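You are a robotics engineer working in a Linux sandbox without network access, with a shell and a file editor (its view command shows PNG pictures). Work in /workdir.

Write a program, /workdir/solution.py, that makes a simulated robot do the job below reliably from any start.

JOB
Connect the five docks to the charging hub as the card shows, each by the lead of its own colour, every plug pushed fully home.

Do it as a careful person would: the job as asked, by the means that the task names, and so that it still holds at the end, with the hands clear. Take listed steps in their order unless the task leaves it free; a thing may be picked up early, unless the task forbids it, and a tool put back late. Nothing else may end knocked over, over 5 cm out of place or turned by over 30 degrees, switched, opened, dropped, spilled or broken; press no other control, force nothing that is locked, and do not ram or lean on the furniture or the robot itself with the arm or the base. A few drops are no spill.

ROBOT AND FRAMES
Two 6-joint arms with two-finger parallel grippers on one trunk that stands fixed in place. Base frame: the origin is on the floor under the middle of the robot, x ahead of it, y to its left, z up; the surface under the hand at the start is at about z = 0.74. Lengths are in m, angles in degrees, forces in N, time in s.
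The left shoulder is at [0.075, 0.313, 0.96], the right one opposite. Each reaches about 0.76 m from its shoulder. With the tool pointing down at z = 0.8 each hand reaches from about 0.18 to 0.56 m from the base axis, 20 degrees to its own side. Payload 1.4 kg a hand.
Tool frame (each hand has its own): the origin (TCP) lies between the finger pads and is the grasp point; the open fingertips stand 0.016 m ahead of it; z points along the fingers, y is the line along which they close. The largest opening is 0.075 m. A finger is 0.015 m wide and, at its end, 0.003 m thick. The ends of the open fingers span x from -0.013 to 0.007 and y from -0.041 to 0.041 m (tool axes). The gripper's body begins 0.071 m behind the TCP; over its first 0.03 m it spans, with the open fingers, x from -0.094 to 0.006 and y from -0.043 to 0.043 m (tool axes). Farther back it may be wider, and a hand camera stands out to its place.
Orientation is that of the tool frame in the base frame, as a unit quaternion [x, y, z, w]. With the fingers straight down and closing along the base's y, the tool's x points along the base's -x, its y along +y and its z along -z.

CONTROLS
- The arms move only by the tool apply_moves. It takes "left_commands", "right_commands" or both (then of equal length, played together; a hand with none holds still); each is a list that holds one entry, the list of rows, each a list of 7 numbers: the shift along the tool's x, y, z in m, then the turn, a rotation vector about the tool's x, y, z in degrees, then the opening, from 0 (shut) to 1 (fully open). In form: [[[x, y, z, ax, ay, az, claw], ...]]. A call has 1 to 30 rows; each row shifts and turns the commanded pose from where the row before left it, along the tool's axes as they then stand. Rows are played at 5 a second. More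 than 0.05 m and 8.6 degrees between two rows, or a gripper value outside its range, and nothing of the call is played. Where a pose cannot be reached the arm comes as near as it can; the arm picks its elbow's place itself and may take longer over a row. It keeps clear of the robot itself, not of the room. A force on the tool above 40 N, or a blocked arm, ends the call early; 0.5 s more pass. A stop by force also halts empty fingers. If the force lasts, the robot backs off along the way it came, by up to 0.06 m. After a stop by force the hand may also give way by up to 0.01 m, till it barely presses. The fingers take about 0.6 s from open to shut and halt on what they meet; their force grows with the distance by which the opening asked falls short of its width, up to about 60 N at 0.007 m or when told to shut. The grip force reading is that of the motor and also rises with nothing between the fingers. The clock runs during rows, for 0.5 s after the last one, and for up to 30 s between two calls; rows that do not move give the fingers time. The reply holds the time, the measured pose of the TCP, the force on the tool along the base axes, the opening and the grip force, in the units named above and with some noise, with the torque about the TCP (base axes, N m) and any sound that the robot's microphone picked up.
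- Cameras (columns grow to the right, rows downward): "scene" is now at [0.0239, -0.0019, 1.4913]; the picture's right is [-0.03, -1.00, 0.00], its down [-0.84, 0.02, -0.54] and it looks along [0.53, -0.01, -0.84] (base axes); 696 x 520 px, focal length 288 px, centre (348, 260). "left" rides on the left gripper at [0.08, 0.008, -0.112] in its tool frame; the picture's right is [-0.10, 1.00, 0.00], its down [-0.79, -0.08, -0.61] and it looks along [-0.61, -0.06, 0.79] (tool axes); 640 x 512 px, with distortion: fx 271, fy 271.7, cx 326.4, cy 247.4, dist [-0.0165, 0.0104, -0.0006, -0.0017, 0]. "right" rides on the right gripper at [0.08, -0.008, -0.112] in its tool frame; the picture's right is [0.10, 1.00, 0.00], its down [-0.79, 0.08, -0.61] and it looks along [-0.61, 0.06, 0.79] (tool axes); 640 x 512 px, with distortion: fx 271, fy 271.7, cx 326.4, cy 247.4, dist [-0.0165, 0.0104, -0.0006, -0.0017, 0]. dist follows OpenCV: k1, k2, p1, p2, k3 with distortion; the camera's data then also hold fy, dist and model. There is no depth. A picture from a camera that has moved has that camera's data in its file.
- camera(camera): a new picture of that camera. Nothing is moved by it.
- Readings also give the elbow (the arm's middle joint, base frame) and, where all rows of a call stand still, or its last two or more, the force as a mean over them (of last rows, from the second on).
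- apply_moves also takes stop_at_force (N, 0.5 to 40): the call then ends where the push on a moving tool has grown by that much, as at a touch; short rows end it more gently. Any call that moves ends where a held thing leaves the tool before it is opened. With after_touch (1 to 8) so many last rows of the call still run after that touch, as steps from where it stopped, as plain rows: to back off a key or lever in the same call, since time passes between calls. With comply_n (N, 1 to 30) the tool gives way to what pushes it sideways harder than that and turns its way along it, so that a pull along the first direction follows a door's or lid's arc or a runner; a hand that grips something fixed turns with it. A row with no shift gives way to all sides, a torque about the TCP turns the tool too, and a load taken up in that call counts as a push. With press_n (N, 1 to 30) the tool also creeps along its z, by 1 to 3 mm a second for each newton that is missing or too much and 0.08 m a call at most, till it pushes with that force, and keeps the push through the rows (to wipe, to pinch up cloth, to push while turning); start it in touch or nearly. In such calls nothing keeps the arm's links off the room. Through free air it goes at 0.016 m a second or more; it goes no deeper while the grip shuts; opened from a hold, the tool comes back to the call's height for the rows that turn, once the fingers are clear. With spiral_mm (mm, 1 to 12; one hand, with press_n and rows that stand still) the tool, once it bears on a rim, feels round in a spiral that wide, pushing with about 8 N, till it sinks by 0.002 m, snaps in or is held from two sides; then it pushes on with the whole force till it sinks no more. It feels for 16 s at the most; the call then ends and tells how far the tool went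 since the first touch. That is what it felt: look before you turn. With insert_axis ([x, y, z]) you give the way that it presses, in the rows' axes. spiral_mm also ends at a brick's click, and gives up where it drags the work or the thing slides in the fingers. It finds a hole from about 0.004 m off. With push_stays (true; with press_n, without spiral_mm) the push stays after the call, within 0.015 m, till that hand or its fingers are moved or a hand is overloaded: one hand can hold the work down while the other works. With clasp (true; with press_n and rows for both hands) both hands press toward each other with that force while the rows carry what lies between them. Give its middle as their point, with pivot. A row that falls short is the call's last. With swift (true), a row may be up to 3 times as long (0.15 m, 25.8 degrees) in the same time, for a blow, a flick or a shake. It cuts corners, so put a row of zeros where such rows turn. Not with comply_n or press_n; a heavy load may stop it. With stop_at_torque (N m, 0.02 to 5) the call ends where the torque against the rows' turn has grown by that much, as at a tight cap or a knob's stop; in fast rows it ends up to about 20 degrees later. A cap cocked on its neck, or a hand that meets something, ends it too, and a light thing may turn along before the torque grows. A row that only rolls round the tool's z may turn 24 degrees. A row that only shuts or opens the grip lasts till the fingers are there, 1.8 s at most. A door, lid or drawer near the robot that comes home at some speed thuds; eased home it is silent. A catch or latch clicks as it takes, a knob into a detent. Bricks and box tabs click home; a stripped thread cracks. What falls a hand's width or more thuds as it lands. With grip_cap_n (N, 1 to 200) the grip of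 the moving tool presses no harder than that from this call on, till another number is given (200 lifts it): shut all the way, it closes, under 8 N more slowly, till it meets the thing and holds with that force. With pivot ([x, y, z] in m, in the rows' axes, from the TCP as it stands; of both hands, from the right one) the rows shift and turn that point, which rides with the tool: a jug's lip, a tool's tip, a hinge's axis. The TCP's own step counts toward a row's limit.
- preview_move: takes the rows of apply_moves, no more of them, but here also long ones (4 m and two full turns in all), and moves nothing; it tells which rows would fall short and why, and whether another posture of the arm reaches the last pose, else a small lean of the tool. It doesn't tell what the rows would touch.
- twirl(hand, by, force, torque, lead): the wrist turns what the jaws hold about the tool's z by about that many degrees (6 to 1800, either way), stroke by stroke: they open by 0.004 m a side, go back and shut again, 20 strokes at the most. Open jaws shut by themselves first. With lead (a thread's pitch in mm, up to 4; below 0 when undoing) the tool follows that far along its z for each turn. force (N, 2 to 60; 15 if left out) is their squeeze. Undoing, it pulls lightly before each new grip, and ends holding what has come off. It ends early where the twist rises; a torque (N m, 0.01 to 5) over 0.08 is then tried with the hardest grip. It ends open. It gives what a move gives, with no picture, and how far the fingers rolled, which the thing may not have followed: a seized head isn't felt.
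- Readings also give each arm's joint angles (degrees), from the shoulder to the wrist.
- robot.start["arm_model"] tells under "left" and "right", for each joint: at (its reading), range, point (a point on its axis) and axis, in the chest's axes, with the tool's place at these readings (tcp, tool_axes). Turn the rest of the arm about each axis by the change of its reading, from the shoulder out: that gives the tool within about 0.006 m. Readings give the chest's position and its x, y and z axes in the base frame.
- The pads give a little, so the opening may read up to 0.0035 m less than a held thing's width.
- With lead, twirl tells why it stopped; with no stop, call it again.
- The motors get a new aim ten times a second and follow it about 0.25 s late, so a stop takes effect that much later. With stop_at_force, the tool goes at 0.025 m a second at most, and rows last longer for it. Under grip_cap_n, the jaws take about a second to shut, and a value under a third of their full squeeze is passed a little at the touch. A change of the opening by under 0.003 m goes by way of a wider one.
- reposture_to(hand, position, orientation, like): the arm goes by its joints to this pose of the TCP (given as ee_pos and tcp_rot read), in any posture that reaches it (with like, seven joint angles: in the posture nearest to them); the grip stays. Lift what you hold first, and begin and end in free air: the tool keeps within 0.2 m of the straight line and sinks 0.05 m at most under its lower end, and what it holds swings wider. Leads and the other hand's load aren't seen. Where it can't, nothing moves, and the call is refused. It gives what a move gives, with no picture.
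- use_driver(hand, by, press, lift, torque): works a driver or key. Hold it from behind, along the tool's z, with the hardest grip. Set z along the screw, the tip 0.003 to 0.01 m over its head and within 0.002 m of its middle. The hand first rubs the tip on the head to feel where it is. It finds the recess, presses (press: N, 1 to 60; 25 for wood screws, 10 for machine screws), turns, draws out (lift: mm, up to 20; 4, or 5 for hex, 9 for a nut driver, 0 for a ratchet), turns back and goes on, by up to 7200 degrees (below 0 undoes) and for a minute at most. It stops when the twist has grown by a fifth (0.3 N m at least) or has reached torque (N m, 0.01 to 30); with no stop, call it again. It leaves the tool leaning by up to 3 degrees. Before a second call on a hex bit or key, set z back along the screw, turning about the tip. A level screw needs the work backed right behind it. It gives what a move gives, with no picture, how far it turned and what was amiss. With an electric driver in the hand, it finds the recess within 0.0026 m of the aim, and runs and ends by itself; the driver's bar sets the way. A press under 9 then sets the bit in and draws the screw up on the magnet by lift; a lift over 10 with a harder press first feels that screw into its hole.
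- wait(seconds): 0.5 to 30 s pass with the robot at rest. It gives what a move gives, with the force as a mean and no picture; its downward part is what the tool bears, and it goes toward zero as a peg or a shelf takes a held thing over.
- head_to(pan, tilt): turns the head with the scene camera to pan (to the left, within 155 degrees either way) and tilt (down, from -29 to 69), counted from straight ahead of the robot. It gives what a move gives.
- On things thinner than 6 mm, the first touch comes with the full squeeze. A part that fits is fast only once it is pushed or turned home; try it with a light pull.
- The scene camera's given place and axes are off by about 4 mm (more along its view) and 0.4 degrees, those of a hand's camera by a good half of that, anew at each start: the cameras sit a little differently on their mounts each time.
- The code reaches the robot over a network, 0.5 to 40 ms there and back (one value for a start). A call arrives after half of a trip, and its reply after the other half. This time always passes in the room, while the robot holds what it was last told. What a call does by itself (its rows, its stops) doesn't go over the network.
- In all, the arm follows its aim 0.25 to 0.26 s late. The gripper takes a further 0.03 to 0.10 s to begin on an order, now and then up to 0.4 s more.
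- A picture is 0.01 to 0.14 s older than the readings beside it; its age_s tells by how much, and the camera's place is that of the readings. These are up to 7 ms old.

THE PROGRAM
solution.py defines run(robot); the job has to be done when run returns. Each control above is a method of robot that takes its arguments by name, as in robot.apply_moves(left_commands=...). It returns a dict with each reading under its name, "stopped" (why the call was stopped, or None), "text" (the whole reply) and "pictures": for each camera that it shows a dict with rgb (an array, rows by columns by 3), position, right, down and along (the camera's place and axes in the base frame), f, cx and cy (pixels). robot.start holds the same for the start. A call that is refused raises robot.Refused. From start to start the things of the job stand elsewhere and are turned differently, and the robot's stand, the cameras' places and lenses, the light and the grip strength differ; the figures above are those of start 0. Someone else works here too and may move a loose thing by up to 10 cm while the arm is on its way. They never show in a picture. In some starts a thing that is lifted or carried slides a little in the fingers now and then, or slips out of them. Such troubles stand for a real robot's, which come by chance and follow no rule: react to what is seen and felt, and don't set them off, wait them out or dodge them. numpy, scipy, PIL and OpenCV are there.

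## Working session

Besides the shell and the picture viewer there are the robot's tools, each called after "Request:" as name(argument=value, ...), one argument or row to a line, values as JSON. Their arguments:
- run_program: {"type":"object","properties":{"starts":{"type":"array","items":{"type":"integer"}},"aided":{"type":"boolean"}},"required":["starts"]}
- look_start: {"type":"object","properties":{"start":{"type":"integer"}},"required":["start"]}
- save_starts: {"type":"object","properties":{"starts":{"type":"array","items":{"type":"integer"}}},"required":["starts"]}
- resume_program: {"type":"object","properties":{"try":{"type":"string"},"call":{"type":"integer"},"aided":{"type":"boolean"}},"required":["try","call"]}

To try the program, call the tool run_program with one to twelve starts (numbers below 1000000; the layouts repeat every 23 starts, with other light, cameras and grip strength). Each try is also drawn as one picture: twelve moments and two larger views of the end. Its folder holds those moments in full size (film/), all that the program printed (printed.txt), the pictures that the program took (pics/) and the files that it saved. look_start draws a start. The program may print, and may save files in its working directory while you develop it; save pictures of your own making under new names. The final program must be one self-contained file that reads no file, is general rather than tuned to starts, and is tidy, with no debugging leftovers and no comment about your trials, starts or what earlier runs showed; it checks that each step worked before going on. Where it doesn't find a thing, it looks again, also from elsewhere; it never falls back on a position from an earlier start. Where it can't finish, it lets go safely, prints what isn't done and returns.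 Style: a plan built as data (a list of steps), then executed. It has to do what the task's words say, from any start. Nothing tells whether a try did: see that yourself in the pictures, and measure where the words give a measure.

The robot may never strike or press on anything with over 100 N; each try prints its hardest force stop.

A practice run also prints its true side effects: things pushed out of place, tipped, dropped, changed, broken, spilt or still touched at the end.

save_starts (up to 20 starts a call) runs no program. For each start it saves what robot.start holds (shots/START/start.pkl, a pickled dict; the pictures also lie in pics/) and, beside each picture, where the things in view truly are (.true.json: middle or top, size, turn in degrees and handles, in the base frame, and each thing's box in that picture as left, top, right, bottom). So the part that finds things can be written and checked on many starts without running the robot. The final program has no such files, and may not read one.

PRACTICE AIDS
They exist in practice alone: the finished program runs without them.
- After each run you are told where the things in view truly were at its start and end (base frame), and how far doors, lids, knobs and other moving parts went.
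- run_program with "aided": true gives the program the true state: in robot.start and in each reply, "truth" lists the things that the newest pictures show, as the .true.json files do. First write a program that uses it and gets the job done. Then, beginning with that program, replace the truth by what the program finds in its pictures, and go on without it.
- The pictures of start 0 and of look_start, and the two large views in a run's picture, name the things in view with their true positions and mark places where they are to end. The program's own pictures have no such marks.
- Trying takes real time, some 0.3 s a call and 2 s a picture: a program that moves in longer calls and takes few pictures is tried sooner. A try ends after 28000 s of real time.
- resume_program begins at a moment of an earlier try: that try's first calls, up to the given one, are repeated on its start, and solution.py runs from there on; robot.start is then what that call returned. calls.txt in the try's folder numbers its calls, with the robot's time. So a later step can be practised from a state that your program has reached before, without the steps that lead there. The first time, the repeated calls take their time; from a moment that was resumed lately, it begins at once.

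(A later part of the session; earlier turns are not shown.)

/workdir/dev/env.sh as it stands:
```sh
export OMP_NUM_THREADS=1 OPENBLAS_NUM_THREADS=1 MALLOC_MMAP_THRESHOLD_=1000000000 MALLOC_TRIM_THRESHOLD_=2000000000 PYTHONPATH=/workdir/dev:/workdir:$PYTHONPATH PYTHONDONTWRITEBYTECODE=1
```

```bash
cd /workdir; cat src/a_geom.py src/b_view.py
```

```text
import numpy as np
import cv2
from scipy.spatial.transform import Rotation

TABLE_Z = 0.74
UP = np.array([0.0, 0.0, 1.0])

# Hue, its half-width and the saturation of each colour.
COLOURS = {"blue": (216, 18, 0.66), "red": (0, 12, 0.68), "yellow": (45, 11, 0.74),
           "orange": (23, 9, 0.76), "green": (125, 28, 0.47)}

# The charging station in its own frame: the origin is at the foot of the hub's front face,
# x leads into the sockets, y to the left.
DOCK_Y = {"blue": 0.302, "red": 0.222, "yellow": 0.142, "orange": -0.142, "green": -0.222}
PORT_Y = {1: 0.064, 2: 0.032, 3: 0.0, 4: -0.032, 5: -0.064}
DOCK_SIZE = np.array([0.109, 0.0653, 0.0454])
HUB_SIZE = np.array([0.08, 0.18, 0.056])
DOCK_ROUNDING = 0.0032
SOCKET_Z = 0.0293
DIGIT_Z = 0.0453
DOCK_SOCKET = {"blue": "flat", "red": "flat", "yellow": "round", "orange": "flat", "green": "round"}

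# Strokes (mm) of the printed digits and of the sockets' rims.
DIGITS = {
    1: [[(-4.3, 3.4), (-0.3, 5.8), (0, 5.8), (0, -5.2)], [(-4.3, -5.4), (3.5, -5.4)]],
    2: [[(-4.1, 3), (-3.1, 5), (-0.4, 5.8), (2.2, 5), (3.1, 2.8), (1.9, 0.7), (-3.1, -3), (-4.3, -5.5), (3.6, -5.5)]],
    3: [[(-4.3, 3.5), (-3, 5.3), (-0.5, 5.8), (2, 5.2), (3, 3.2), (1.7, 1), (-1.1, 0.3), (2, -0.3), (3.4, -2.7),
         (2.2, -5), (-0.5, -5.7), (-3.1, -5), (-4.5, -3.2)]],
    4: [[(2.1, -5.5), (2.1, 5.7), (1.2, 5.7), (-4.4, -3), (4.6, -3)]],
    5: [[(3.1, 5.7), (-3.4, 5.7), (-3.9, 0.2), (-2.2, 1.2), (0.1, 1.5), (2.5, 0.5), (3.5, -2), (2.5, -4.7),
         (-0.2, -5.7), (-2.9, -5), (-4.2, -3.3)]],
}
RIMS = {
    "wide": [[(-7, -3.2), (7, -3.2), (7, 3.2), (-7, 3.2), (-7, -3.2)]],
    "flat": [[(-5.2, -2.3), (5.2, -2.3), (5.2, 2.3), (-5.2, 2.3), (-5.2, -2.3)]],
    "round": [[(3.8 * np.cos(a), 3.8 * np.sin(a)) for a in np.linspace(0, 2 * np.pi, 33)]],
}

JOINTS = [0, 1, 3, 4, 5, 6]


# ---------------------------------------------------------------- geometry

def unit(v):
    return v / (np.linalg.norm(v, axis=-1, keepdims=True) + 1e-12)


def skew(v):
    return np.array([[0, -v[2], v[1]], [v[2], 0, -v[0]], [-v[1], v[0], 0]])


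def rot(vector):
    angle = np.linalg.norm(vector)
    if angle < 1e-12:
        return np.eye(3)
    k = skew(np.asarray(vector) / angle)
    return np.eye(3) + np.sin(angle) * k + (1 - np.cos(angle)) * k @ k


def rotvec(matrix):
    return Rotation.from_matrix(matrix).as_rotvec()


def wrap(angle):
    return (angle + np.pi) % (2 * np.pi) - np.pi


class Pose:
    """A place p and axes R (as columns)."""

    def __init__(self, p=(0, 0, 0), R=None):
        self.p = np.array(p, float)
        self.R = np.eye(3) if R is None else R

    def __mul__(self, other):
        return Pose(self(other.p), self.R @ other.R)

    def __call__(self, points):
        return np.asarray(points) @ self.R.T + self.p

    def inv(self):
        return Pose(-self.R.T @ self.p, self.R.T)

    def local(self, points):
        return (np.asarray(points) - self.p) @ self.R

    def shifted(self, step):
        return Pose(self.p + step, self.R)

    def moved(self, twist):
        """Shifted by twist[:3] and turned about its own origin by twist[3:], along the outer axes."""
        return Pose(self.p + twist[:3], rot(twist[3:]) @ self.R)

    def twist_to(self, other):
        return np.r_[other.p - self.p, rotvec(other.R @ self.R.T)]

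    @property
    def yaw(self):
        return np.arctan2(self.R[1, 0], self.R[0, 0])


def hand_axes(yaw, tilt, roll=0.0):
    """Tool axes with the fingers down, leaning by tilt so that they point toward the heading yaw."""
    return rot(yaw * UP) @ rot([roll, 0, 0]) @ rot([0, -tilt, 0]) @ np.diag([-1.0, 1.0, -1.0])


def behind_box(eye, points, low, high):
    """Which points does the axis-parallel box hide from the eye?"""
    d = points - eye
    d = np.where(np.abs(d) < 1e-9, 1e-9, d)
    t1, t2 = (low - eye) / d, (high - eye) / d
    enter, leave = np.minimum(t1, t2).max(-1), np.maximum(t1, t2).min(-1)
    return (enter < leave) & (enter < 1) & (leave > 0)


def box_outline(size, rounding, eye, spacing):
    """Points, outward normals and tangents along the outline of a rounded box, in its own frame."""
    half = np.asarray(size) / 2 - rounding
    points, normals, tangents = [], [], []
    for a in range(3):
        b, c = (a + 1) % 3, (a + 2) % 3
        for sb, sc in ((-1, -1), (-1, 1), (1, -1), (1, 1)):
            mid, normal = np.zeros(3), np.zeros(3)
            mid[b], mid[c] = sb * half[b], sc * half[c]
            normal[b], normal[c] = mid[c] - eye[c], eye[b] - mid[b]
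            normal = unit(normal) * np.sign(normal[b] * sb + normal[c] * sc)
            if normal[b] * sb < 0 or normal[c] * sc < 0:
                continue
            n = max(2, int(2 * half[a] / spacing))
            along = ((np.arange(n) + 0.5) / n * 2 - 1) * half[a]
            points.append(mid + rounding * normal + along[:, None] * np.eye(3)[a])
            normals.append(np.tile(normal, (n, 1)))
            tangents.append(np.tile(np.eye(3)[a], (n, 1)))
    if not points:
        return np.zeros((3, 0, 3))
    return np.vstack(points), np.vstack(normals), np.vstack(tangents)


def robust_fit(residuals, x, prior, noise, rounds=4):
    """Minimise outlier-proof pixel residuals plus x' prior x. Returns x and what the data tell of it."""
    info = np.zeros((len(x), len(x)))
    for _ in range(rounds):
        r = residuals(x)
        jac = np.array([(residuals(x + 1e-6 * e) - r) / 1e-6 for e in np.eye(len(x))]).T
        weight = 1 / (1 + (r / noise) ** 2) / (2 * noise) ** 2
        info = jac.T @ (jac * weight[:, None])
        x = x - np.linalg.solve(info + prior, jac.T @ (weight * r) + prior @ x)
    return x, info


class Chain:
    """Kinematics of one arm as its motors read it."""

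    def __init__(self, model, chest):
        self.at = np.radians(model["at"])[JOINTS]
        self.limits = np.radians(model["range"])[JOINTS]
        self.points = chest(np.array(model["point"])[JOINTS])
        self.axes = unit(np.array(model["axis"])[JOINTS] @ chest.R.T)
        self.tool = chest * Pose(model["tcp"], Rotation.from_matrix(np.array(model["tool_axes"]).T).as_matrix())

    def forward(self, q):
        """The tool's pose, its Jacobian and the places of the joints."""
        R, t, points, axes = np.eye(3), np.zeros(3), [], []
        for point, axis, angle in zip(self.points, self.axes, q - self.at):
            points.append(R @ point + t)
            axes.append(R @ axis)
            turn = rot(axis * angle)
            t, R = t + R @ (point - turn @ point), R @ turn
        tool = Pose(t, R) * self.tool
        points, axes = np.array(points), np.array(axes)
        return tool, np.vstack([np.cross(axes, tool.p - points).T, axes.T]), points

    def inverse(self, goal, q, rounds=60):
        """Joint angles for the goal, and how far they miss it."""
        scale = np.array([1, 1, 1, 0.2, 0.2, 0.2])
        for _ in range(rounds):
            tool, jac, _ = self.forward(q)
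            miss, jac = tool.twist_to(goal) * scale, jac * scale[:, None]
            step = np.linalg.solve(jac.T @ jac + 2e-5 * np.eye(6), jac.T @ miss)
            new = np.clip(q + step * min(1, 0.4 / (np.abs(step).max() + 1e-12)), *self.limits.T)
            if np.abs(new - q).max() < 2e-5:
                break
            q = new
        return q, np.linalg.norm(miss)


# ---------------------------------------------------------------- pictures

def sample(image, uv):
    """The image's values at pixel places of any shape; zero outside it."""
    flat = np.asarray(uv, np.float32).reshape(-1, 2)
    padded = np.vstack([flat, np.zeros((256 - len(flat) % 256, 2), np.float32)]).reshape(-1, 256, 2)
    values = cv2.remap(image, padded, None, cv2.INTER_LINEAR).reshape((-1,) + image.shape[2:])
    return values[:len(flat)].reshape(np.shape(uv)[:-1] + image.shape[2:])


def disc(radius):
    return cv2.getStructuringElement(cv2.MORPH_ELLIPSE, (2 * int(radius) + 1,) * 2)


def draw_strokes(strokes, width, half, pitch):
    """Strokes (mm) as an image of 2 * half mm a side with pixels of pitch mm."""
    fine = 4
    count = [int(round(h / pitch)) for h in half]
    image = np.zeros(((2 * count[1] + 1) * fine, (2 * count[0] + 1) * fine), np.uint8)
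    for stroke in strokes:
        line = (np.array(stroke) * [1, -1] / pitch + count) * fine + (fine - 1) / 2
        cv2.polylines(image, [np.round(line * 16).astype(np.int32)], False, 255,
                      int(round(width / pitch * fine)), cv2.LINE_AA, 4)
    return cv2.resize(image.astype(np.float32), None, fx=1 / fine, fy=1 / fine, interpolation=cv2.INTER_AREA)


def best_match(patch, template):
    """Score and sub-pixel offset (from the patch's middle) of the template's best place."""
    scores = cv2.matchTemplate(patch, template, cv2.TM_CCOEFF_NORMED)
    j, i = np.unravel_index(scores.argmax(), scores.shape)
    if not (0 < j < scores.shape[0] - 1 and 0 < i < scores.shape[1] - 1):
        return 0.0, np.zeros(2)
    peaks = [0.5 * (a - c) / (a - 2 * b + c - 1e-9) for a, b, c in (scores[j, i - 1:i + 2], scores[j - 1:j + 2, i])]
    return scores[j, i], np.array([i, j]) + peaks - (np.array(scores.shape[::-1]) - 1) / 2


class View:
    """One picture, white-balanced, with its camera."""

    def __init__(self, picture):
        axes = np.array([picture["right"], picture["down"], picture["along"]]).T
        self.camera = Pose(picture["position"], Rotation.from_matrix(axes).as_matrix())
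        self.lens = np.array([[picture["f"], 0, picture["cx"]], [0, picture.get("fy", picture["f"]), picture["cy"]],
                              [0, 0, 1.0]])
        self.dist = np.array(picture.get("dist", np.zeros(5)), float)
        image = picture["rgb"].astype(np.float32)
        pixels = image[::4, ::4].reshape(-1, 3)
        high, low = pixels.max(1), pixels.min(1)
        grey = pixels[(high > 80) & (high < 245) & (high - low < 0.22 * high)]
        if len(grey) > 200:
            image /= np.median(grey / grey.mean(1, keepdims=True), axis=0)
        self.image = image
        self.hsv = cv2.cvtColor(image / 255, cv2.COLOR_RGB2HSV)
        self.size = np.array(image.shape[1::-1])
        self.blocked = np.zeros(image.shape[:2], np.uint8)
        self.maps = {}

    def colour(self, name):
        """How surely each pixel has this colour, from 0 to 1."""
        if name not in self.maps:
            hue, width, saturation = COLOURS[name]
            off = np.abs((self.hsv[..., 0] - hue + 180) % 360 - 180)
            self.maps[name] = (np.clip((1.25 * width - off) / (0.5 * width), 0, 1)
                               * np.clip((self.hsv[..., 1] / saturation - 0.3) / 0.5, 0, 1)
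                               * np.clip((self.hsv[..., 2] - 0.06) / 0.08, 0, 1))
        return self.maps[name]

    def project(self, points, camera=None):
        c = (camera or self.camera).local(points)
        depth = np.maximum(c[..., 2], 1e-4)
        x, y = np.clip(c[..., 0] / depth, -20, 20), np.clip(c[..., 1] / depth, -20, 20)
        r2 = np.minimum(x * x + y * y, 4)
        k1, k2, p1, p2, k3 = self.dist
        gain = 1 + r2 * (k1 + r2 * (k2 + r2 * k3))
        u = x * gain + 2 * p1 * x * y + p2 * (r2 + 2 * x * x)
        v = y * gain + p1 * (r2 + 2 * y * y) + 2 * p2 * x * y
        return np.stack([self.lens[0, 0] * u + self.lens[0, 2], self.lens[1, 1] * v + self.lens[1, 2]], -1)

    def rays(self, uv, camera=None):
        uv = np.asarray(uv, float)
        xy = cv2.undistortPoints(uv.reshape(-1, 1, 2), self.lens, self.dist).reshape(-1, 2)
        return (np.c_[xy, np.ones(len(xy))] @ (camera or self.camera).R.T).reshape(uv.shape[:-1] + (3,))

    def on_level(self, uv, z):
        rays = self.rays(uv)
        return self.camera.p + rays * ((z - self.camera.p[2]) / np.minimum(rays[..., 2], -1e-3))[..., None]

    def shows(self, uv, margin=5):
        return (uv > margin).all(-1) & (uv < self.size - 1 - margin).all(-1) & (sample(self.blocked, uv) == 0)

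    def pixel_size(self, point):
        return np.linalg.norm(point - self.camera.p) / self.lens[0, 0]

    def edge_normals(self, points, normals, tangents, camera=None):
        """Pixel places of outline points and the outward direction there."""
        uv = self.project(points, camera)
        along = unit(self.project(points + 1e-4 * tangents, camera) - uv)
        out = self.project(points + 1e-4 * normals, camera) - uv
        return uv, unit(out - along * (out * along).sum(-1, keepdims=True))

    def find_edges(self, inside, uv, normals, reach):
        """Where, within reach along the normals, the map 'inside' ends, and how clearly."""
        t = np.arange(-reach - 4, reach + 4.01, 0.5)
        across = np.array([-1, 0, 1])[:, None] * (normals[:, ::-1] * [1, -1])[:, None, None]
        spots = uv[:, None, None] + t[:, None, None] * normals[:, None, None] + across
        member, colour = sample(inside, spots).mean(2), sample(self.image, spots).mean(2)
        k = np.arange(8, len(t) - 8)
        inner, outer = k[:, None] - np.arange(2, 7), k[:, None] + np.arange(2, 7)
        step = member[:, inner].mean(2) - member[:, outer].mean(2) + 0.25 * (member[:, k - 1] - member[:, k + 1])
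        best = np.argmax(step - 0.25 * (t[k] / reach) ** 2, 1)
        row = np.arange(len(uv))
        col = row[:, None]
        contrast = colour[col, inner[best]].mean(1) - colour[col, outer[best]].mean(1)
        profile = np.einsum("nmc,nc->nm", colour, contrast)
        slope = np.zeros_like(profile)
        slope[:, 1:-1] = profile[:, :-2] - profile[:, 2:]
        window = k[best][:, None] + np.arange(-3, 4)
        peak = window[row, np.argmax(slope[col, window], 1)]
        weight = np.maximum(slope[col, peak[:, None] + np.arange(-2, 3)] - 0.4 * slope[row, peak][:, None], 0)
        offset = t[peak] + 0.5 * (weight @ np.arange(-2, 3)) / (weight.sum(1) + 1e-9)
        return uv + offset[:, None] * normals, step[row, best]


def gripper_parts(gap):
    """Corners of the gripper's body and of its two fingers, in the tool's frame."""
    body = [(x, y, z) for x in (-0.094, 0.007) for y in (-0.043, 0.043) for z in (-0.064, -0.10)]
    finger = np.array([(0.007, 0, 0.016), (0.007, 0.003, 0.016), (-0.013, 0, 0.016), (-0.013, 0.003, 0.016),
                       (0.007, 0.009, -0.008), (0.007, 0.025, -0.06), (-0.06, 0.025, -0.06), (0.007, 0.002, -0.07),
                       (-0.06, 0.002, -0.07)]) + [0, gap / 2, 0]
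    return [np.array(body), finger, finger * [1, -1, 1]]


def gripper_mask(view, mount, gap, margin):
    mask = np.zeros(view.image.shape[:2], np.uint8)
    for part in gripper_parts(gap):
        cv2.fillConvexPoly(mask, cv2.convexHull(np.round(view.project(part, mount)).astype(np.int32)), 1)
    return cv2.dilate(mask, disc(margin))


# ---------------------------------------------------------------- the charging station

def station_boxes():
    boxes = {name: (np.array([0, y - DOCK_SIZE[1] / 2, 0]), DOCK_SIZE * [1, 0.5, 1] + [0, y, 0])
             for name, y in DOCK_Y.items()}
    boxes["hub"] = (HUB_SIZE * [0, -0.5, 0], HUB_SIZE * [1, 0.5, 1])
    return boxes


MARK_PITCH = 0.3
MARKS = ([(np.array([0, y, DIGIT_Z]), draw_strokes(DIGITS[n], 2.2, (6.5, 8), MARK_PITCH)) for n, y in PORT_Y.items()]
         + [(np.array([0, y, SOCKET_Z]), draw_strokes(RIMS["wide"], 0.8, (8.4, 5), MARK_PITCH))
            for y in PORT_Y.values()]
         + [(np.array([0, y, SOCKET_Z]), draw_strokes(RIMS[DOCK_SOCKET[name]], 0.8, (6.6, 5.4), MARK_PITCH))
            for name, y in DOCK_Y.items()])


def station_edges(view, camera, reach):
    """Outline points of the docks with the pixel places found for them; the camera is in the station's frame."""
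    boxes, found = station_boxes(), [np.zeros((0, 7))]
    for name in DOCK_Y:
        middle = sum(boxes[name]) / 2
        spacing = max(0.004, 2.5 * np.linalg.norm(camera.p - middle) / view.lens[0, 0])
        points, normals, tangents = box_outline(DOCK_SIZE, DOCK_ROUNDING, camera.p - middle, spacing)
        keep = (points[:, 0] < 0.005) | (points[:, 2] < 0.015)
        points = points + middle
        uv, out = view.edge_normals(points, normals, tangents, camera)
        keep &= view.shows(uv)
        for other, (low, high) in boxes.items():
            if other != name:
                keep &= ~behind_box(camera.p, points, low - 0.001, high + 0.001)
        if keep.any():
            seen, clear = view.find_edges(view.colour(name), uv[keep], out[keep], reach)
            found.append(np.c_[points[keep], seen, out[keep]][clear > 0.5])
    return np.vstack(found)


def station_marks(view, camera, reach):
    """The same for the digits and sockets: two rows for each, one along u and one along v."""
    pale, found = view.image.min(2), [np.zeros((0, 7))]
    for place, template in MARKS:
        uv = view.project(place, camera)
        sight = place - camera.p
        pixel = np.linalg.norm(sight) / view.lens[0, 0] * 1000 / MARK_PITCH
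        if not ((uv > 8).all() and (uv < view.size - 9).all()) or unit(sight)[0] < 0.35 or pixel > 5:
            continue
        half = np.array(template.shape) // 2 + int(min(reach * pixel, 30)) + 2
        down, right = np.mgrid[-half[0]:half[0] + 1, -half[1]:half[1] + 1] * MARK_PITCH / 1000
        patch = sample(pale, view.project(place - np.stack([0 * down, right, down], -1), camera))
        score, offset = best_match(patch, cv2.GaussianBlur(template, (0, 0), 0.7 * pixel))
        if score > 0.66:
            seen = view.project(place - np.r_[0, offset] * MARK_PITCH / 1000, camera)
            found.append(np.array([np.r_[place, seen, 2, 0], np.r_[place, seen, 0, 2]]))
    return np.vstack(found)


def fit_station(view, camera_of, x, prior, reaches):
    """Refine x so that camera_of(x), the camera in the station's frame, explains the picture.

    Returns x, what the picture tells of it, and the number of features that agree."""
    info, agree = np.zeros((len(x), len(x))), 0
    for reach in reaches:
        camera = camera_of(x)
        found = np.vstack([station_edges(view, camera, reach), station_marks(view, camera, reach)])
        if len(found) < 12:
            return x, 0 * info, 0

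        def residuals(y):
            return ((view.project(found[:, :3], camera_of(y)) - found[:, 3:5]) * found[:, 5:]).sum(1)

        x, info = robust_fit(residuals, x, prior, max(0.4, reach / 5))
        agree = int((np.abs(residuals(x)) < 0.8).sum())
    return x, info, agree


def dock_overlap(view, cameras, shifts):
    """For each camera (in the station's frame) and pixel shift: how well the docks cover their colours."""
    side = np.linspace(-0.028, 0.028, 5)
    inner = [(0, y, z) for y in side for z in (0.005, 0.017, 0.04)] + [(0.02, y, 0.045) for y in side]
    outer = [(-0.006, y, 0) for y in side] + [(0, y, z) for y in (-0.037, 0.037) for z in (0.005, 0.018, 0.03)]
    weights = np.r_[np.ones(len(inner)), -np.ones(len(outer))]
    scores = np.zeros((len(cameras), len(shifts)))
    for name, y in DOCK_Y.items():
        evidence = cv2.GaussianBlur((view.colour(name) - 0.3) * (view.blocked == 0), (0, 0), 1.2)
        points = np.array(inner + outer) + [0, y, 0]
        for score, camera in zip(scores, cameras):
            score += sample(evidence, view.project(points, camera) + shifts[:, None]) @ weights
    return scores


def find_station(view):
    """The station's pose from a picture of the whole table, or None."""
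    x, y = np.meshgrid(np.arange(0.3, 0.7, 0.008), np.arange(-0.35, 0.25, 0.008))
    places = np.stack([x.ravel(), y.ravel(), np.full(x.size, TABLE_Z)], -1)
    probes = np.array([(0, -0.022, 0.012), (0, 0.022, 0.012), (0.004, -0.025, 0.045), (0.004, 0.025, 0.045),
                       (0.045, -0.026, 0.045), (0.045, 0.026, 0.045), (-0.014, -0.02, 0), (-0.014, 0.02, 0)])
    weights = np.array([1, 1, 1, 1, 1, 1, -1, -1])
    evidence = {name: cv2.GaussianBlur(view.colour(name), (0, 0), 1.0) for name in DOCK_Y}
    best, station = 0.0, None
    for yaw in np.radians(np.arange(-24, 25, 3)):
        turn = Pose(R=rot(yaw * UP))
        scores = sum(sample(evidence[name], view.project(places[:, None] + turn(probes + [0, y, 0]))) @ weights
                     for name, y in DOCK_Y.items())
        if scores.max() > best:
            best, station = scores.max(), Pose(places[scores.argmax()], turn.R)
    if best < 16:
        return None

    def placed(x):
        return station.moved(np.r_[x[:2], 0, 0, 0, x[2]])

    x, _, agree = fit_station(view, lambda x: placed(x).inv() * view.camera, np.zeros(3),
                              np.diag(1 / np.array([0.03, 0.03, 0.1]) ** 2), (4, 3, 2))
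    return placed(x) if agree > 30 else None


def fit_fingertips(view, mount):
    """The camera's pose on the gripper, from the outline of the open fingertips; None if they aren't clear."""
    rim = ([(0.0407 + 0.18 * (0.015 - z), z, 1, 0.18) for z in np.arange(-0.008, 0.0141, 0.002)]
           + [(0.0371 - 0.3 * (0.014 - z), z, -1, 0.3) for z in np.arange(0.007, 0.0141, 0.001)]
           + [(y, 0.016, 0, 1) for y in (0.0392, 0.0395, 0.0398)])
    rim = np.vstack([np.array(rim) * [side, 1, side, 1] for side in (-1, 1)])
    points = np.c_[np.full(len(rim), 0.007), rim[:, :2]]
    normals = np.c_[np.zeros(len(rim)), rim[:, 2:]]
    tangents = np.cross(normals, [1, 0, 0])
    bright = view.hsv[..., 2]
    ground = np.median(sample(bright, view.project([(0.007, y, 0.03) for y in np.arange(-0.05, 0.05, 0.005)], mount)))
    dark = np.clip((0.8 - bright / ground) / 0.3, 0, 1).astype(np.float32)
    shifts = np.stack(np.meshgrid(*[np.arange(-0.009, 0.0091, 0.001)] * 2, np.arange(-0.009, 0.0091, 0.003)), -1)
    shifts = shifts.reshape(-1, 1, 3) @ mount.R.T
    cover = (sample(dark, view.project(points - 0.001 * normals - shifts, mount))
             - sample(dark, view.project(points + 0.001 * normals - shifts, mount))).sum(1)
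    x, miss = shifts[cover.argmax(), 0], np.ones(1)
    for reach in (3, 2, 2):
        uv, out = view.edge_normals(points, normals, tangents, mount.shifted(x))
        seen, clear = view.find_edges(dark, uv, out, reach)
        keep = clear > 0.4

        def residuals(y):
            return ((view.project(points, mount.shifted(y)) - seen) * out).sum(1)[keep]

        x, _ = robust_fit(residuals, x, np.eye(3) / 0.005 ** 2, 0.5)
        miss = np.abs(residuals(x))
    return mount.shifted(x) if (miss < 0.8).sum() > 0.7 * len(points) else None
```

```bash
cd /workdir; cat src/c_arm.py dev/wrap.py dev/exp1.py dev/sheet.py
```

```text
# ---------------------------------------------------------------- arms

# Joint friction lets each joint rest this far (rad) either side of its aim.
PLAY = np.radians([0.35, 1.1, 0.8, 0.85, 0.62, 0.55])
PLAY_MIDDLE = np.radians([0.0, -0.1, -0.25, 0.2, 0.0, 0.0])
POSE_SCATTER = np.r_[[0.0009] * 3, [0.0045] * 3]


class Calibration:
    """Running estimate of how the true hands differ from their readings.

    Unknowns: the station's shift and turn, and for each arm six joint offsets and four sags under gravity."""

    def __init__(self):
        spread = np.r_[0.007, 0.007, 0.001, 0.006, np.tile(np.radians([0.7, 1.5, 1.5, 1.7, 1.7, 1.7, 0.06, 0.06, 0.3, 0.3]), 2)]
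        self.mean = np.r_[np.zeros(4), np.tile(np.radians([0, 0, 0, 0, 0, 0, 0.1, 0.06, 0.25, 0.2]), 2)]
        self.cov = np.diag(spread ** 2)

    def basis(self, side, tool, jac, joints):
        loads = [(2, (joints[1] + joints[2]) / 2, 9), (3, (joints[2] + joints[3]) / 2, 9), (4, joints[4], 4),
                 (5, joints[5], 3.5), (6, tool([-0.04, 0, -0.09]), 7)]
        torque = np.zeros(6)
        for count, place, weight in loads:
            torque[:count] += (np.cross(place - joints, -weight * UP) * jac[3:].T).sum(1)[:count]
        basis = np.zeros((6, len(self.mean)))
        basis[:3, :3] = np.eye(3)
        basis[:, 3] = np.r_[np.cross(UP, tool.p - [0.5, 0, 0]), UP]
        first = 4 if side == "left" else 14
        basis[:, first:first + 10] = np.c_[jac, (jac * torque)[:, 1:5]]
        return basis

    def update(self, basis, twist, info):
        """Take in a measured twist; info is the inverse of its covariance."""
        noise = np.linalg.inv(info + 1e-3 * np.eye(6)) + np.diag(POSE_SCATTER ** 2)
        gain = self.cov @ basis.T @ np.linalg.inv(basis @ self.cov @ basis.T + noise)
        self.mean = self.mean + gain @ (twist - basis @ self.mean)
        self.cov = self.cov - gain @ basis @ self.cov
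        self.cov = (self.cov + self.cov.T) / 2


class Arm:
    """One arm, moved in true coordinates."""

    def __init__(self, rig, side):
        start = rig.robot.start
        self.rig, self.side = rig, side
        self.sign = 1 if side == "left" else -1
        self.chain = Chain(start["arm_model"][side], Pose(start["chest position"], np.array(start["chest axes"]).T))
        self.aim = self.read()
        self.claw = 1.0
        self.mount = self.aim.inv() * View(start["pictures"][side]).camera
        self.middle = PLAY_MIDDLE.copy()
        self.last_fix = None

    def reading(self, name):
        return self.rig.state[f"{self.side}_{name}"]

    def read(self):
        return Pose(self.reading("ee_pos"), Rotation.from_quat(self.reading("tcp_rot")).as_matrix())

    @property
    def gap(self):
        return self.reading("finger_gap")

    @property
    def q(self):
        return self.chain.inverse(self.read(), np.radians(self.reading("joint angles"))[JOINTS], 3)[0]

    def error(self, q):
        """The twist from the read pose at q to the true one."""
        tool, jac, joints = self.chain.forward(q)
        twist = self.rig.calibration.basis(self.side, tool, jac, joints) @ self.rig.calibration.mean
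        if self.last_fix is not None:
            pose, rest = self.last_fix
            apart = pose.twist_to(tool) * [1, 1, 1, 0.2, 0.2, 0.2]
            twist = twist + rest * np.exp(-apart @ apart / 0.08 ** 2)
        return twist

    def pose(self, q=None):
        q = self.q if q is None else q
        return self.chain.forward(q)[0].moved(self.error(q))

    def solve(self, goal, q=None):
        """Joint angles that truly put the tool at the goal, and how far they miss it."""
        q, miss = self.q if q is None else q, 0.0
        for _ in range(3):
            q, miss = self.chain.inverse(goal.moved(-self.error(q)), q)
        return q, miss

    def send(self, aims, claw=None, **options):
        """Play one row for each commanded pose."""
        self.claw = self.claw if claw is None else claw
        for first in range(0, len(aims), 30):
            rows = []
            for aim in aims[first:first + 30]:
                step = self.aim.inv() * aim
                rows.append([float(v) for v in (*step.p, *np.degrees(rotvec(step.R)), self.claw)])
                self.aim = aim
            reply = self.rig.call("apply_moves", **{f"{self.side}_commands": [rows]}, **options)
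            if reply["stopped"]:
                self.aim = self.read()
                return False
        return True

    def line(self, start, end, step=0.03):
        twist = start.twist_to(end)
        count = int(np.ceil(max(np.linalg.norm(twist[:3]) / step, np.linalg.norm(twist[3:]) / 0.14, 1e-6)))
        return [start.moved(twist * (i + 1) / count) for i in range(count)]

    def aim_for(self, q, q_from):
        """The command under which the joints, coming from q_from, come to rest at q."""
        return self.chain.forward(q + self.middle + PLAY * np.clip((q - q_from) / 0.001, -1, 1))[0]

    def go(self, *goals, claw=None, step=0.03, **options):
        """Move in straight lines through the goals."""
        aims, last, q = [], self.aim, self.q
        for goal in goals:
            q_from, q = q, self.solve(goal, q)[0]
            aim = self.aim_for(q, q_from)
            aims += self.line(last, aim, step)
            last = aim
        return self.send(aims + [last], claw, **options)

    def settle(self, goal, tolerance=0.0005, rounds=4, point=(0, 0, 0)):
        """Creep until this point of the tool is within the tolerance of its place at the goal."""
        for _ in range(rounds):
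            now = self.pose()
            if (np.linalg.norm(now(point) - goal(point)) < tolerance
                    and np.linalg.norm(now.twist_to(goal)[3:]) < 0.006 + 10 * tolerance):
                return True
            before = self.q
            target = self.solve(goal, before)[0]
            aim = self.aim_for(target, before)
            if not self.send(self.line(self.aim, aim, 0.012) + [aim]):
                return False
            after = self.q
            lag = self.chain.inverse(self.aim, after)[0] - after
            way = np.sign(target - before)
            middle = lag - way * PLAY
            learnt = ((after - before) * way > 0.002) | ((middle - self.middle) * way > 0)
            self.middle = np.where(learnt, np.clip(middle, PLAY_MIDDLE - 0.03, PLAY_MIDDLE + 0.03), self.middle)
        return np.linalg.norm(self.pose()(point) - goal(point)) < tolerance

    def grip(self, opening, rows=3):
        return self.send([self.aim] * rows, float(np.clip(opening / 0.075, 0, 1)))

    def look(self):
        """A picture whose camera pose is refined on the station where that is in view."""
        view = View(self.rig.call("camera", camera=self.side)["pictures"][self.side])
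        view.blocked = gripper_mask(view, self.mount, self.gap, 4)
        view.fixed = self.refine(view)
        view.tool = self.pose()
        view.camera = view.tool * self.mount
        return view

    def refine(self, view):
        calibration, frame = self.rig.calibration, self.rig.station.inv()
        tool, jac, joints = self.chain.forward(self.q)
        basis = calibration.basis(self.side, tool, jac, joints)
        expected = basis @ calibration.mean
        cov = basis @ calibration.cov @ basis.T + np.diag((1.3 * POSE_SCATTER) ** 2)
        prior = np.linalg.inv(cov)

        def camera_of(x):
            return frame * tool.moved(expected + x) * self.mount

        x, reaches = np.zeros(6), (6, 3, 2)
        if np.sqrt(np.diag(cov)[:3].max()) > 0.004:
            turns = [np.radians([0, 0, 0, a, b, c]) for a in range(-6, 7, 2) for b in (-4, 0, 4) for c in (-4, 0, 4)]
            shifts = np.stack(np.meshgrid(np.arange(-36, 37, 2), np.arange(-40, 41, 2)), -1).reshape(-1, 2)
            scores = dock_overlap(view, [camera_of(turn) for turn in turns], shifts)
            turn, shift = np.unravel_index(scores.argmax(), scores.shape)
            camera = camera_of(turns[turn])
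            x = turns[turn].copy()
            x[:3] = -frame.R.T @ camera.R[:, :2] @ shifts[shift] * camera.p[0] / -camera.R[0, 2] / view.lens[0, 0]
            reaches = (12, 8, 5, 3, 2)
        x, info, agree = fit_station(view, camera_of, x, prior, reaches)
        LOG("fix", self.side, agree, (x[:3] * 1000).round(1), np.degrees(x[3:]).round(2), "chi %.1f" % (x @ prior @ x))
        if agree < 40 or x @ prior @ x > 40:
            return False
        measured = x + np.linalg.solve(info + 1e-3 * np.eye(6), prior @ x)
        calibration.update(basis, expected + measured, info)
        self.last_fix = (tool, expected + x - basis @ calibration.mean)
        return True


class Rig:
    """The robot with its latest readings."""

    def __init__(self, robot):
        self.robot, self.state = robot, robot.start
        self.calibration = Calibration()
        self.station = None
        self.arms = {side: Arm(self, side) for side in ("left", "right")}

    def call(self, name, **arguments):
        reply = getattr(self.robot, name)(**arguments)
        if "left_ee_pos" in reply:
            self.state = reply
        return reply


import pickle as _pickle, time as _time, traceback as _tb
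_LOGF = open("log.txt", "w")
_CALLS = []
np.set_printoptions(linewidth=220, suppress=True, precision=4)

def LOG(*a):
    print("[%d]" % len(_CALLS), *a, file=_LOGF, flush=True)

class _Rec:
    def __init__(s, robot):
        s._r = robot; s.start = robot.start; s.Refused = robot.Refused
        s._f = open("calls.pkl", "wb"); _pickle.dump(robot.start, s._f)
    def __getattr__(s, name):
        def f(**kw):
            r = getattr(s._r, name)(**kw)
            c = dict(r); c["pictures"] = {k: {a: b for a, b in p.items() if a != "rgb"} for k, p in r.get("pictures", {}).items()}
            _CALLS.append(name); _pickle.dump((name, kw, c), s._f); s._f.flush()
            extra = [l for l in r["text"].split("\n") if not l.startswith(("left_", "right_", "chest", "head pan", "clock", "taken", "left joints", "right joints"))]
            if r.get("stopped") or extra: LOG("   !!", name, r.get("stopped"), extra)
            if "truth" in r and r["truth"]: s.truth = {t["name"]: t for t in r["truth"]}
            return r
        return f

_run = run
def run(robot):
    t = _time.time(); c = _time.process_time()
    try:
        _run(_Rec(robot))
    except Exception:
        LOG(_tb.format_exc()); print("CRASH", _tb.format_exc()[-400:])
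    LOG("real %.0f cpu %.0f" % (_time.time() - t, _time.process_time() - c))

def run(robot):
    rig = Rig(robot); L, R = rig.arms['left'], rig.arms['right']
    truth = {t['name']: t for t in robot.start['truth']}
    for a in (L, R): a.go(Pose([0.24, a.sign * 0.46, 0.97], hand_axes(0, 0)))
    rig.call('head_to', pan=0, tilt=58)
    rig.station = S = find_station(View(rig.call('camera', camera='scene')['pictures']['scene']))
    LOG('station', S.p, S.yaw)
    rad = np.radians
    for a in (R, L):
        a.go(Pose(S([-0.13, a.sign * 0.1, 0.14]), hand_axes(0, rad(20))), Pose(S([-0.11, a.sign * 0.02, 0.03]), hand_axes(0, rad(20))))
        v = View(rig.call('camera', camera=a.side)['pictures'][a.side]); m = fit_fingertips(v, a.mount)
        LOG('mount', None if m is None else (m.p - a.mount.p) * 1000)
        if m is not None: a.mount = m
        a.look()
        a.go(Pose(S([-0.10, a.sign * 0.2, 0.10]), hand_axes(-a.sign * rad(40), rad(15)))); a.look()
        a.go(Pose(S([-0.10, a.sign * 0.35, 0.10]), hand_axes(-a.sign * rad(80), rad(25)))); a.look()
        if a is R:
            def show(tag):
                q = a.q; lag = a.chain.inverse(a.aim, q)[0] - q
                LOG(tag, 'true', S.local(a.pose().p), 'read-aim', ((a.read().p - a.aim.p) * 1000).round(1), 'lag', np.degrees(lag).round(1), 'F', a.reading('contact_force'), a.reading('wrist_torque'), 'tau', (-a.chain.forward(q)[1].T @ np.r_[a.reading('contact_force'), a.reading('wrist_torque')]).round(2))
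            g = Pose(S([-0.035, -0.08, 0.03]), hand_axes(0, rad(25)))
            a.go(g.shifted([-0.03, 0, 0.03]), g, claw=0.0); show('go')
            for d in ([0, 0, 0], [0, 0.002, 0], [0, 0, 0.002], [0, -0.001, -0.001], [0.005, 0, 0]):
                g = g.shifted(d); n = len(_CALLS); ok = a.settle(g, 0.0003, 5); LOG('settle', ok, len(_CALLS) - n, (a.pose().p - g.p) * 1000, np.degrees(a.middle).round(2))
            a.look()
            base = a.aim
            for k in range(1, 9):
                a.send([base.shifted([0.008 * k, 0, 0])] * 4); show('push')
                if k in (4, 8): a.look()
            a.send(a.line(a.aim, base) + [base]); show('back')
            a.go(g); a.settle(g); show('again')
            base = a.aim; aims = a.line(base, base.shifted([0.08, 0, 0]), 0.005)
            ok = a.send(aims, stop_at_force=4); LOG(rig.state['text']); show('stopforce')
            a.send([a.aim] * 3); show('hold')
            a.send(a.line(a.aim, a.aim.shifted([-0.03, 0, 0]), 0.01) + [a.aim.shifted([-0.03, 0, 0])] * 2); show('back30')
            a.send(a.line(a.aim, a.aim.shifted([0.01, 0, 0]), 0.01) + [a.aim.shifted([0.01, 0, 0])] * 2); show('fwd10')
            a.go(g); a.settle(g); show('again')
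            ax = [float(x) for x in a.aim.R.T @ [1, 0, 0]]
            a.send([a.aim] * 15, press_n=12, insert_axis=ax); LOG(rig.state['text']); show('press')
            a.send([a.aim] * 3); show('hold')
            a.send(a.line(a.aim, a.aim.shifted([-0.03, 0, 0]), 0.01) + [a.aim.shifted([-0.03, 0, 0])] * 2); show('back30')
            a.go(Pose(S([-0.1, -0.15, 0.1]), hand_axes(0, rad(25))), Pose([0.24, a.sign * 0.46, 0.97], hand_axes(0, 0)), claw=1.0); show('park')
    a = L
    t = truth['blue hub plug']; yaw = rad(t['yaw'] + 90); fwd = np.array([np.cos(yaw), np.sin(yaw), 0])
    g = Pose(np.array(t['centre']) - 0.012 * fwd + [0, 0, 0.014], hand_axes(yaw, rad(25)))
    a.go(g.shifted([0, 0, 0.05]), claw=0.55); a.look()
    a.go(g.shifted([0, 0, 0.015])); a.look(); a.settle(g, 0.001); a.look()
    a.grip(0, 4); LOG('gap', a.gap, a.reading('grasp_force')); a.look()
    a.go(g.shifted([0, 0, 0.05])); a.look()
    h = Pose(S([-0.06, 0.032, 0.045]), hand_axes(0, rad(25)))
    a.go(h.shifted([-0.03, 0.05, 0.02]), h); a.look()
    LOG(robot.truth.get('blue hub plug'), a.pose().p)
    R.go(Pose(S([-0.08, -0.2, 0.1]), hand_axes(rad(80), rad(30))), Pose(S([-0.08, -0.06, 0.05]), hand_axes(rad(80), rad(40)))); R.look()
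    LOG(robot.truth.get('blue hub plug'), a.pose().p)
import sys, cv2, numpy as np
# usage: sheet.py out scale cols crop(x0,y0,x1,y1|-) files...
out, sc, cols, crop = sys.argv[1], float(sys.argv[2]), int(sys.argv[3]), sys.argv[4]
ims=[]
for f in sys.argv[5:]:
    im=cv2.imread(f)
    if 'scene' not in f and 'film' not in f and 'dev/' not in f: im=im[::-1,::-1]
    if crop!='-':
        x0,y0,x1,y1=map(int,crop.split(',')); im=im[y0:y1,x0:x1]
    im=cv2.resize(im,None,fx=sc,fy=sc,interpolation=cv2.INTER_CUBIC if sc>1 else cv2.INTER_AREA)
    im=np.ascontiguousarray(im); cv2.putText(im,f.split('/')[-1][:-4],(3,14),0,0.5,(255,0,255),1)
    ims.append(im)
h=max(i.shape[0] for i in ims); w=max(i.shape[1] for i in ims)
ims=[cv2.copyMakeBorder(i,0,h-i.shape[0],0,w-i.shape[1],0) for i in ims]
while len(ims)%cols: ims.append(np.zeros_like(ims[0]))
cv2.imwrite(out,np.vstack([np.hstack(ims[i:i+cols]) for i in range(0,len(ims),cols)]))
```

```bash
cd /workdir; . dev/env.sh; ls runs/006_start10/pics runs/006_start10; cat runs/006_start10/log.txt | cut -c1-330
```

```text
runs/006_start10:
calls.pkl
calls.txt
film
film.png
log.txt
pics
printed.txt
solution.py

runs/006_start10/pics:
000_left.json
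000_left.png
000_right.json
000_right.png
000_scene.json
000_scene.png
004_scene.json
004_scene.png
006_right.json
006_right.png
007_right.json
007_right.png
010_right.json
010_right.png
012_right.json
012_right.png
045_right.json
045_right.png
051_right.json
051_right.png
057_right.json
057_right.png
083_left.json
083_left.png
084_left.json
084_left.png
087_left.json
087_left.png
089_left.json
089_left.png
092_left.json
092_left.png
094_left.json
094_left.png
097_left.json
097_left.png
100_left.json
100_left.png
102_left.json
102_left.png
104_left.json
104_left.png
107_right.json
107_right.png
[4] station [ 0.4821 -0.0689  0.74  ] -0.0034654950373154757
[6] mount [-3.353   3.0341 -1.0679]
[7] fix right 136 [11.3 -2.4  3.1] [-1.78 -0.8  -1.92] chi 4.2
[9] fix right 78 [-4.2  3.6  0.2] [0.19 0.12 0.02] chi 5.4
[11] fix right 96 [5.6 2.9 1.5] [0.49 0.12 0.17] chi 10.0
[12] go true [-0.0365 -0.079   0.0325] read-aim [-8.1 -0.6  4.2] lag [-0.3  1.5 -1.2 -1.   0.1  0.2] F [-2.7, -1.0, 1.1] [0.0, 0.07, 0.03] tau [-0.07 -0.16 -0.96 -0.67  0.05  0.06]
[17] settle False 5 [1.7515 0.9157 1.8203] [-0.14 -0.01  0.16 -0.15 -0.25 -0.25]
[22] settle False 5 [-3.3759 -0.7698 -2.296 ] [ 0.02 -0.07 -0.29 -0.02  0.08 -0.18]
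[27] settle False 5 [-1.4223 -0.8528 -1.8293] [-0.08 -0.45 -0.28  0.4  -0.09 -0.2 ]
[32] settle False 5 [ 1.9194 -0.5498  1.5879] [ 0.23 -0.36  0.1  -0.15 -0.06 -0.09]
[37] settle False 5 [0.5952 0.6391 0.8264] [ 0.09 -0.17  0.02 -0.07  0.17 -0.01]
[38] fix right 99 [ 0.5  0.3 -1.2] [-0.04 -0.06 -0.21] chi 1.3
[39] push true [-0.0191 -0.0748  0.0383] read-aim [-2.8 -1.2 -2.8] lag [ 0.  -0.  -0.7  0.5  0.1  0.2] F [-0.9, -0.6, -0.2] [0.01, 0.01, 0.0] tau [ 0.1  -0.28 -0.48 -0.27 -0.02  0.02]
[40] push true [-0.0175 -0.0758  0.0409] read-aim [-9.2 -2.2 -0.2] lag [-0.1  0.8 -1.  -1.2  0.1 -0.2] F [-1.9, -0.4, -0.4] [0.01, -0.06, -0.04] tau [-0.1  -0.44 -0.8  -0.42  0.03 -0.02]
[41] push true [-0.0174 -0.0761  0.0412] read-aim [-17.1  -2.6  -0.1] lag [-0.5  1.3 -1.4 -2.9  0.  -0.5] F [-6.1, -1.4, 3.5] [0.0, -0.15, -0.04] tau [-0.37  0.5  -1.37 -1.11  0.07  0.02]
[42] push true [-0.0177 -0.0766  0.0415] read-aim [-25.4  -3.1   0.1] lag [-0.7  1.7 -1.6 -4.6  0.3 -0.5] F [-7.9, -0.9, 3.9] [0.07, -0.19, -0.08] tau [-0.81  0.47 -1.77 -1.41  0.29 -0.07]
[43] fix right 89 [-0.6  3.   0.8] [ 0.12 -0.1   0.16] chi 6.1
[44] push true [-0.0187 -0.0741  0.0434] read-aim [-33.4  -3.5   0.3] lag [-0.8  2.1 -1.9 -6.4  0.7 -0.6] F [-9.6, -1.0, 6.7] [0.04, -0.25, -0.1] tau [-1.02  1.38 -1.64 -1.66  0.32 -0.08]
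[45] push true [-0.0182 -0.0744  0.0439] read-aim [-41.   -3.9   0.7] lag [-1.   2.4 -2.1 -8.1  1.1 -0.5] F [-11.4, -1.8, 8.0] [0.02, -0.28, -0.09] tau [-0.99  1.59 -2.05 -2.12  0.29 -0.03]
[46] push true [-0.0183 -0.0747  0.0444] read-aim [-49.1  -4.1   1. ] lag [ -1.2   2.5  -1.9 -10.3   1.2  -0.7] F [-13.1, -1.9, 9.3] [0.01, -0.37, -0.1] tau [-1.2   1.93 -2.26 -2.47  0.34 -0.04]
[47] push true [-0.0184 -0.0751  0.0447] read-aim [-57.3  -4.5   1.2] lag [ -1.3   2.9  -2.3 -11.8   1.7  -0.8] F [-14.0, -1.8, 9.5] [0.08, -0.39, -0.09] tau [-1.39  1.91 -2.47 -2.69  0.48 -0.05]
[48] fix right 90 [-2.   2.7  1. ] [0.14 0.07 0.33] chi 8.7
[49] back true [-0.0303 -0.0745  0.0345] read-aim [-3.8 -4.1 -8.8] lag [ 0.6 -1.6  1.  -1.7  0.8  0.6] F [1.7, 0.4, -0.2] [-0.01, -0.01, 0.03] tau [ 0.08  0.24  0.65  0.4  -0.04  0.02]
[54] again true [-0.0314 -0.0811  0.0298] read-aim [ 2.8  0.2 -2.6] lag [-0.1 -0.8  0.6  0.2 -0.6 -0.8] F [1.0, 1.5, -1.1] [0.0, -0.01, -0.03] tau [-0.4  -0.15  0.34  0.29  0.16 -0.09]
[55]    !! apply_moves stopped in row 6 (right hand): the force on the tool changed by as much as was asked; the commanded pose now lies on the row's line, as far along as the tool got ["stopped in row 6 (right hand): the force on the tool changed by as much as was asked; the commanded pose now lies on the row's line, as far alo
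[55] clock: 64.7
left_ee_pos: [0.2411, 0.4592, 0.9738]
left_tcp_rot: [0.001, 1.0, 0.005, 0.01]
left_contact_force: [0.4, -0.7, 0.4]
left_wrist_torque: [-0.04, -0.02, -0.01]
left_finger_gap: 0.0752
left_grasp_force: 0.0
left_joint angles: [-35.4, -0.4, 0.0, 106.1, 73.0, 89.8, -35.5]
left_elbow: [0.0733, 0.3122, 1.2243]
right_ee_pos: [0.4581, -0.148, 0.7791]
right_tcp_rot: [-0.013, 0.974, 0.017, 0.227]
right_contact_force: [-0.2, 0.6, 1.8]
right_wrist_torque: [-0.02, -0.02, 0.03]
right_finger_gap: 0.0001
right_grasp_force: 45.3
right_joint angles: [21.8, 34.4, 0.0, 109.7, 10.7, 97.3, 18.7]
right_elbow: [0.2151, -0.2351, 1.1782]
right joints allow a turn about the tool's z of: [100.0, -140.0]
chest position: [0.0001, 0.0, 0.9602]
chest axes: [[1.0, 0.0, 0.0001], [0.0, 1.0, 0.0], [-0.0001, 0.0, 1.0]]
head pan, tilt: [0.1, 58.0]
stopped in row 6 (right hand): the force on the tool changed by as much as was asked; the commanded pose now lies on the row's line, as far along as the tool got
[55] stopforce true [-0.0224 -0.0798  0.0368] read-aim [0. 0. 0.] lag [0. 0. 0. 0. 0. 0.] F [-0.2, 0.6, 1.8] [-0.02, -0.02, 0.03] tau [-0.3   0.75  0.49  0.14  0.08  0.01]
[56] hold true [-0.0224 -0.0798  0.0368] read-aim [0. 0. 0.] lag [0. 0. 0. 0. 0. 0.] F [0.2, 0.8, 2.2] [-0.04, -0.02, 0.02] tau [-0.31  0.98  0.76  0.26  0.07 -0.  ]
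[57] back30 true [-0.0541 -0.083   0.0294] read-aim [-2.3 -2.7 -8. ] lag [ 0.4 -1.2 -0.   0.3  0.5  0.4] F [1.6, 0.5, -1.5] [-0.04, -0.02, 0.01] tau [ 0.05 -0.24  0.34  0.31 -0.05  0.01]
[58] fwd10 true [-0.0465 -0.082   0.0332] read-aim [-4.5 -1.8 -4. ] lag [ 0.1  0.1 -1.5  1.3  0.2  0. ] F [-0.4, -0.7, -0.2] [0.0, 0.0, 0.0] tau [ 0.2  -0.2  -0.31 -0.16 -0.08  0.03]
[63] again true [-0.0284 -0.0802  0.0316] read-aim [-8.6 -0.7 -8.8] lag [-0.1 -0.7 -0.9  0.1  0.8  0.7] F [1.4, 0.7, -0.2] [0.0, 0.02, 0.01] tau [-0.07  0.19  0.56  0.33  0.04 -0.02]
[64] clock: 77.4
left_ee_pos: [0.2411, 0.4591, 0.9738]
left_tcp_rot: [0.001, 1.0, 0.005, 0.01]
left_contact_force: [0.5, 0.0, 0.1]
left_mean force: [0.06, 0.16, -0.02]
left_wrist_torque: [-0.01, 0.05, -0.01]
left_finger_gap: 0.0752
left_grasp_force: 0.0
left_joint angles: [-35.4, -0.4, 0.0, 106.2, 73.0, 89.8, -35.4]
left_elbow: [0.0733, 0.3122, 1.2243]
right_ee_pos: [0.4582, -0.1502, 0.7798]
right_tcp_rot: [-0.01, 0.984, 0.013, 0.177]
right_contact_force: [-11.8, -0.3, 7.2]
right_mean force: [-8.08, -0.77, 4.0]
right_wrist_torque: [0.06, -0.43, -0.06]
right_finger_gap: 0.0001
right_grasp_force: 45.2
right_joint angles: [20.9, 37.4, 0.0, 102.6, 20.4, 95.7, 18.9]
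right_elbow: [0.2307, -0.2376, 1.1695]
right joints allow a turn about the tool's z of: [100.0, -140.0]
chest position: [-0.0002, 0.0, 0.9602]
chest axes: [[1.0, 0.0, 0.0004], [0.0, 1.0, 0.0], [-0.0004, 0.0, 1.0]]
head pan, tilt: [0.1, 58.0]
[64] press true [-0.0226 -0.0815  0.0382] read-aim [-2.4 -2.6 -2.8] lag [  1.1  -4.2   8.9 -12.3   2.7   1.2] F [-11.8, -0.3, 7.2] [0.06, -0.43, -0.06] tau [-1.59  1.33 -2.16 -1.96  0.52 -0.07]
[65] hold true [-0.0227 -0.0815  0.0382] read-aim [-2.5 -2.6 -2.8] lag [  1.1  -4.2   9.  -12.5   2.7   1.2] F [-11.6, -0.7, 7.6] [0.04, -0.41, -0.03] tau [-1.43  1.48 -2.07 -1.96  0.45 -0.02]
[66] back30 true [-0.0219 -0.0802  0.0375] read-aim [28.1 -1.  -2.9] lag [ 2.5 -6.2 11.1 -7.9  2.9  2.7] F [-3.7, -0.4, 4.9] [0.01, -0.18, 0.04] tau [-0.44  1.51 -0.   -0.38  0.11  0.05]
[67] park true [-0.2015 -0.3909  0.2344] read-aim [39.5  0.9 -5. ] lag [-4.1 -6.   5.3  1.8  0.8 -5.2] F [-1.9, 1.0, -1.1] [-0.04, -0.04, -0.01] tau [ 0.11 -0.2  -0.73 -0.44 -0.04 -0.05]
[69] mount [-0.1714 -0.5287  0.6507]
[70] fix left 124 [-4.5 -9.   7. ] [-2.39 -1.71  1.  ] chi 7.4
[72] fix left 114 [-2.7 -2.2  2.5] [-0.46 -0.01 -0.26] chi 8.2
[74] fix left 111 [-1.8 -1.8  1.1] [-0.47 -0.4   0.17] chi 5.0
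[76] fix left 98 [0.1 0.3 0.3] [-0.11 -0.11  0.16] chi 0.5
[78] fix left 81 [-1.3  0.7 -0. ] [-0.05 -0.08  0.36] chi 2.2
[81] fix left 78 [-2.4 -0.3 -0.4] [0.08 0.02 0.07] chi 3.4
[82] gap 0.0169 58.8
[83] fix left 92 [-1.6 -0.4 -0.4] [0.09 0.02 0.11] chi 2.0
[85] fix left 110 [0.1 0.  0.2] [-0.05  0.05  0.2 ] chi 0.4
[87] fix left 164 [ 0.4  1.5 -0.2] [ 0.27 -0.33  0.04] chi 2.8
[87] {'name': 'blue hub plug', 'centre': [0.424, -0.041, 0.773], 'size': [0.018, 0.012, 0.037], 'yaw': -90.0, 'tilt': 91, 'foot_top_z': [0.767, 0.78]} [ 0.4167 -0.0397  0.7869]
[89] fix right 92 [ 0.7 -1.6 -0. ] [-0.21 -0.16 -0.2 ] chi 2.6
[89] {'name': 'blue hub plug', 'centre': [0.423, -0.041, 0.774], 'size': [0.018, 0.012, 0.037], 'yaw': -90.0, 'tilt': 91, 'foot_top_z': [0.767, 0.78]} [ 0.4162 -0.0388  0.7873]
[89] real 148 cpu 5
```

```bash
cd /workdir; . dev/env.sh; P=runs/006_start10/pics; python dev/sheet.py dev/v.png 0.75 3 - $P/092_left.png $P/094_left.png $P/097_left.png $P/100_left.png $P/104_left.png $P/107_right.png
```

```text
(no output)
```

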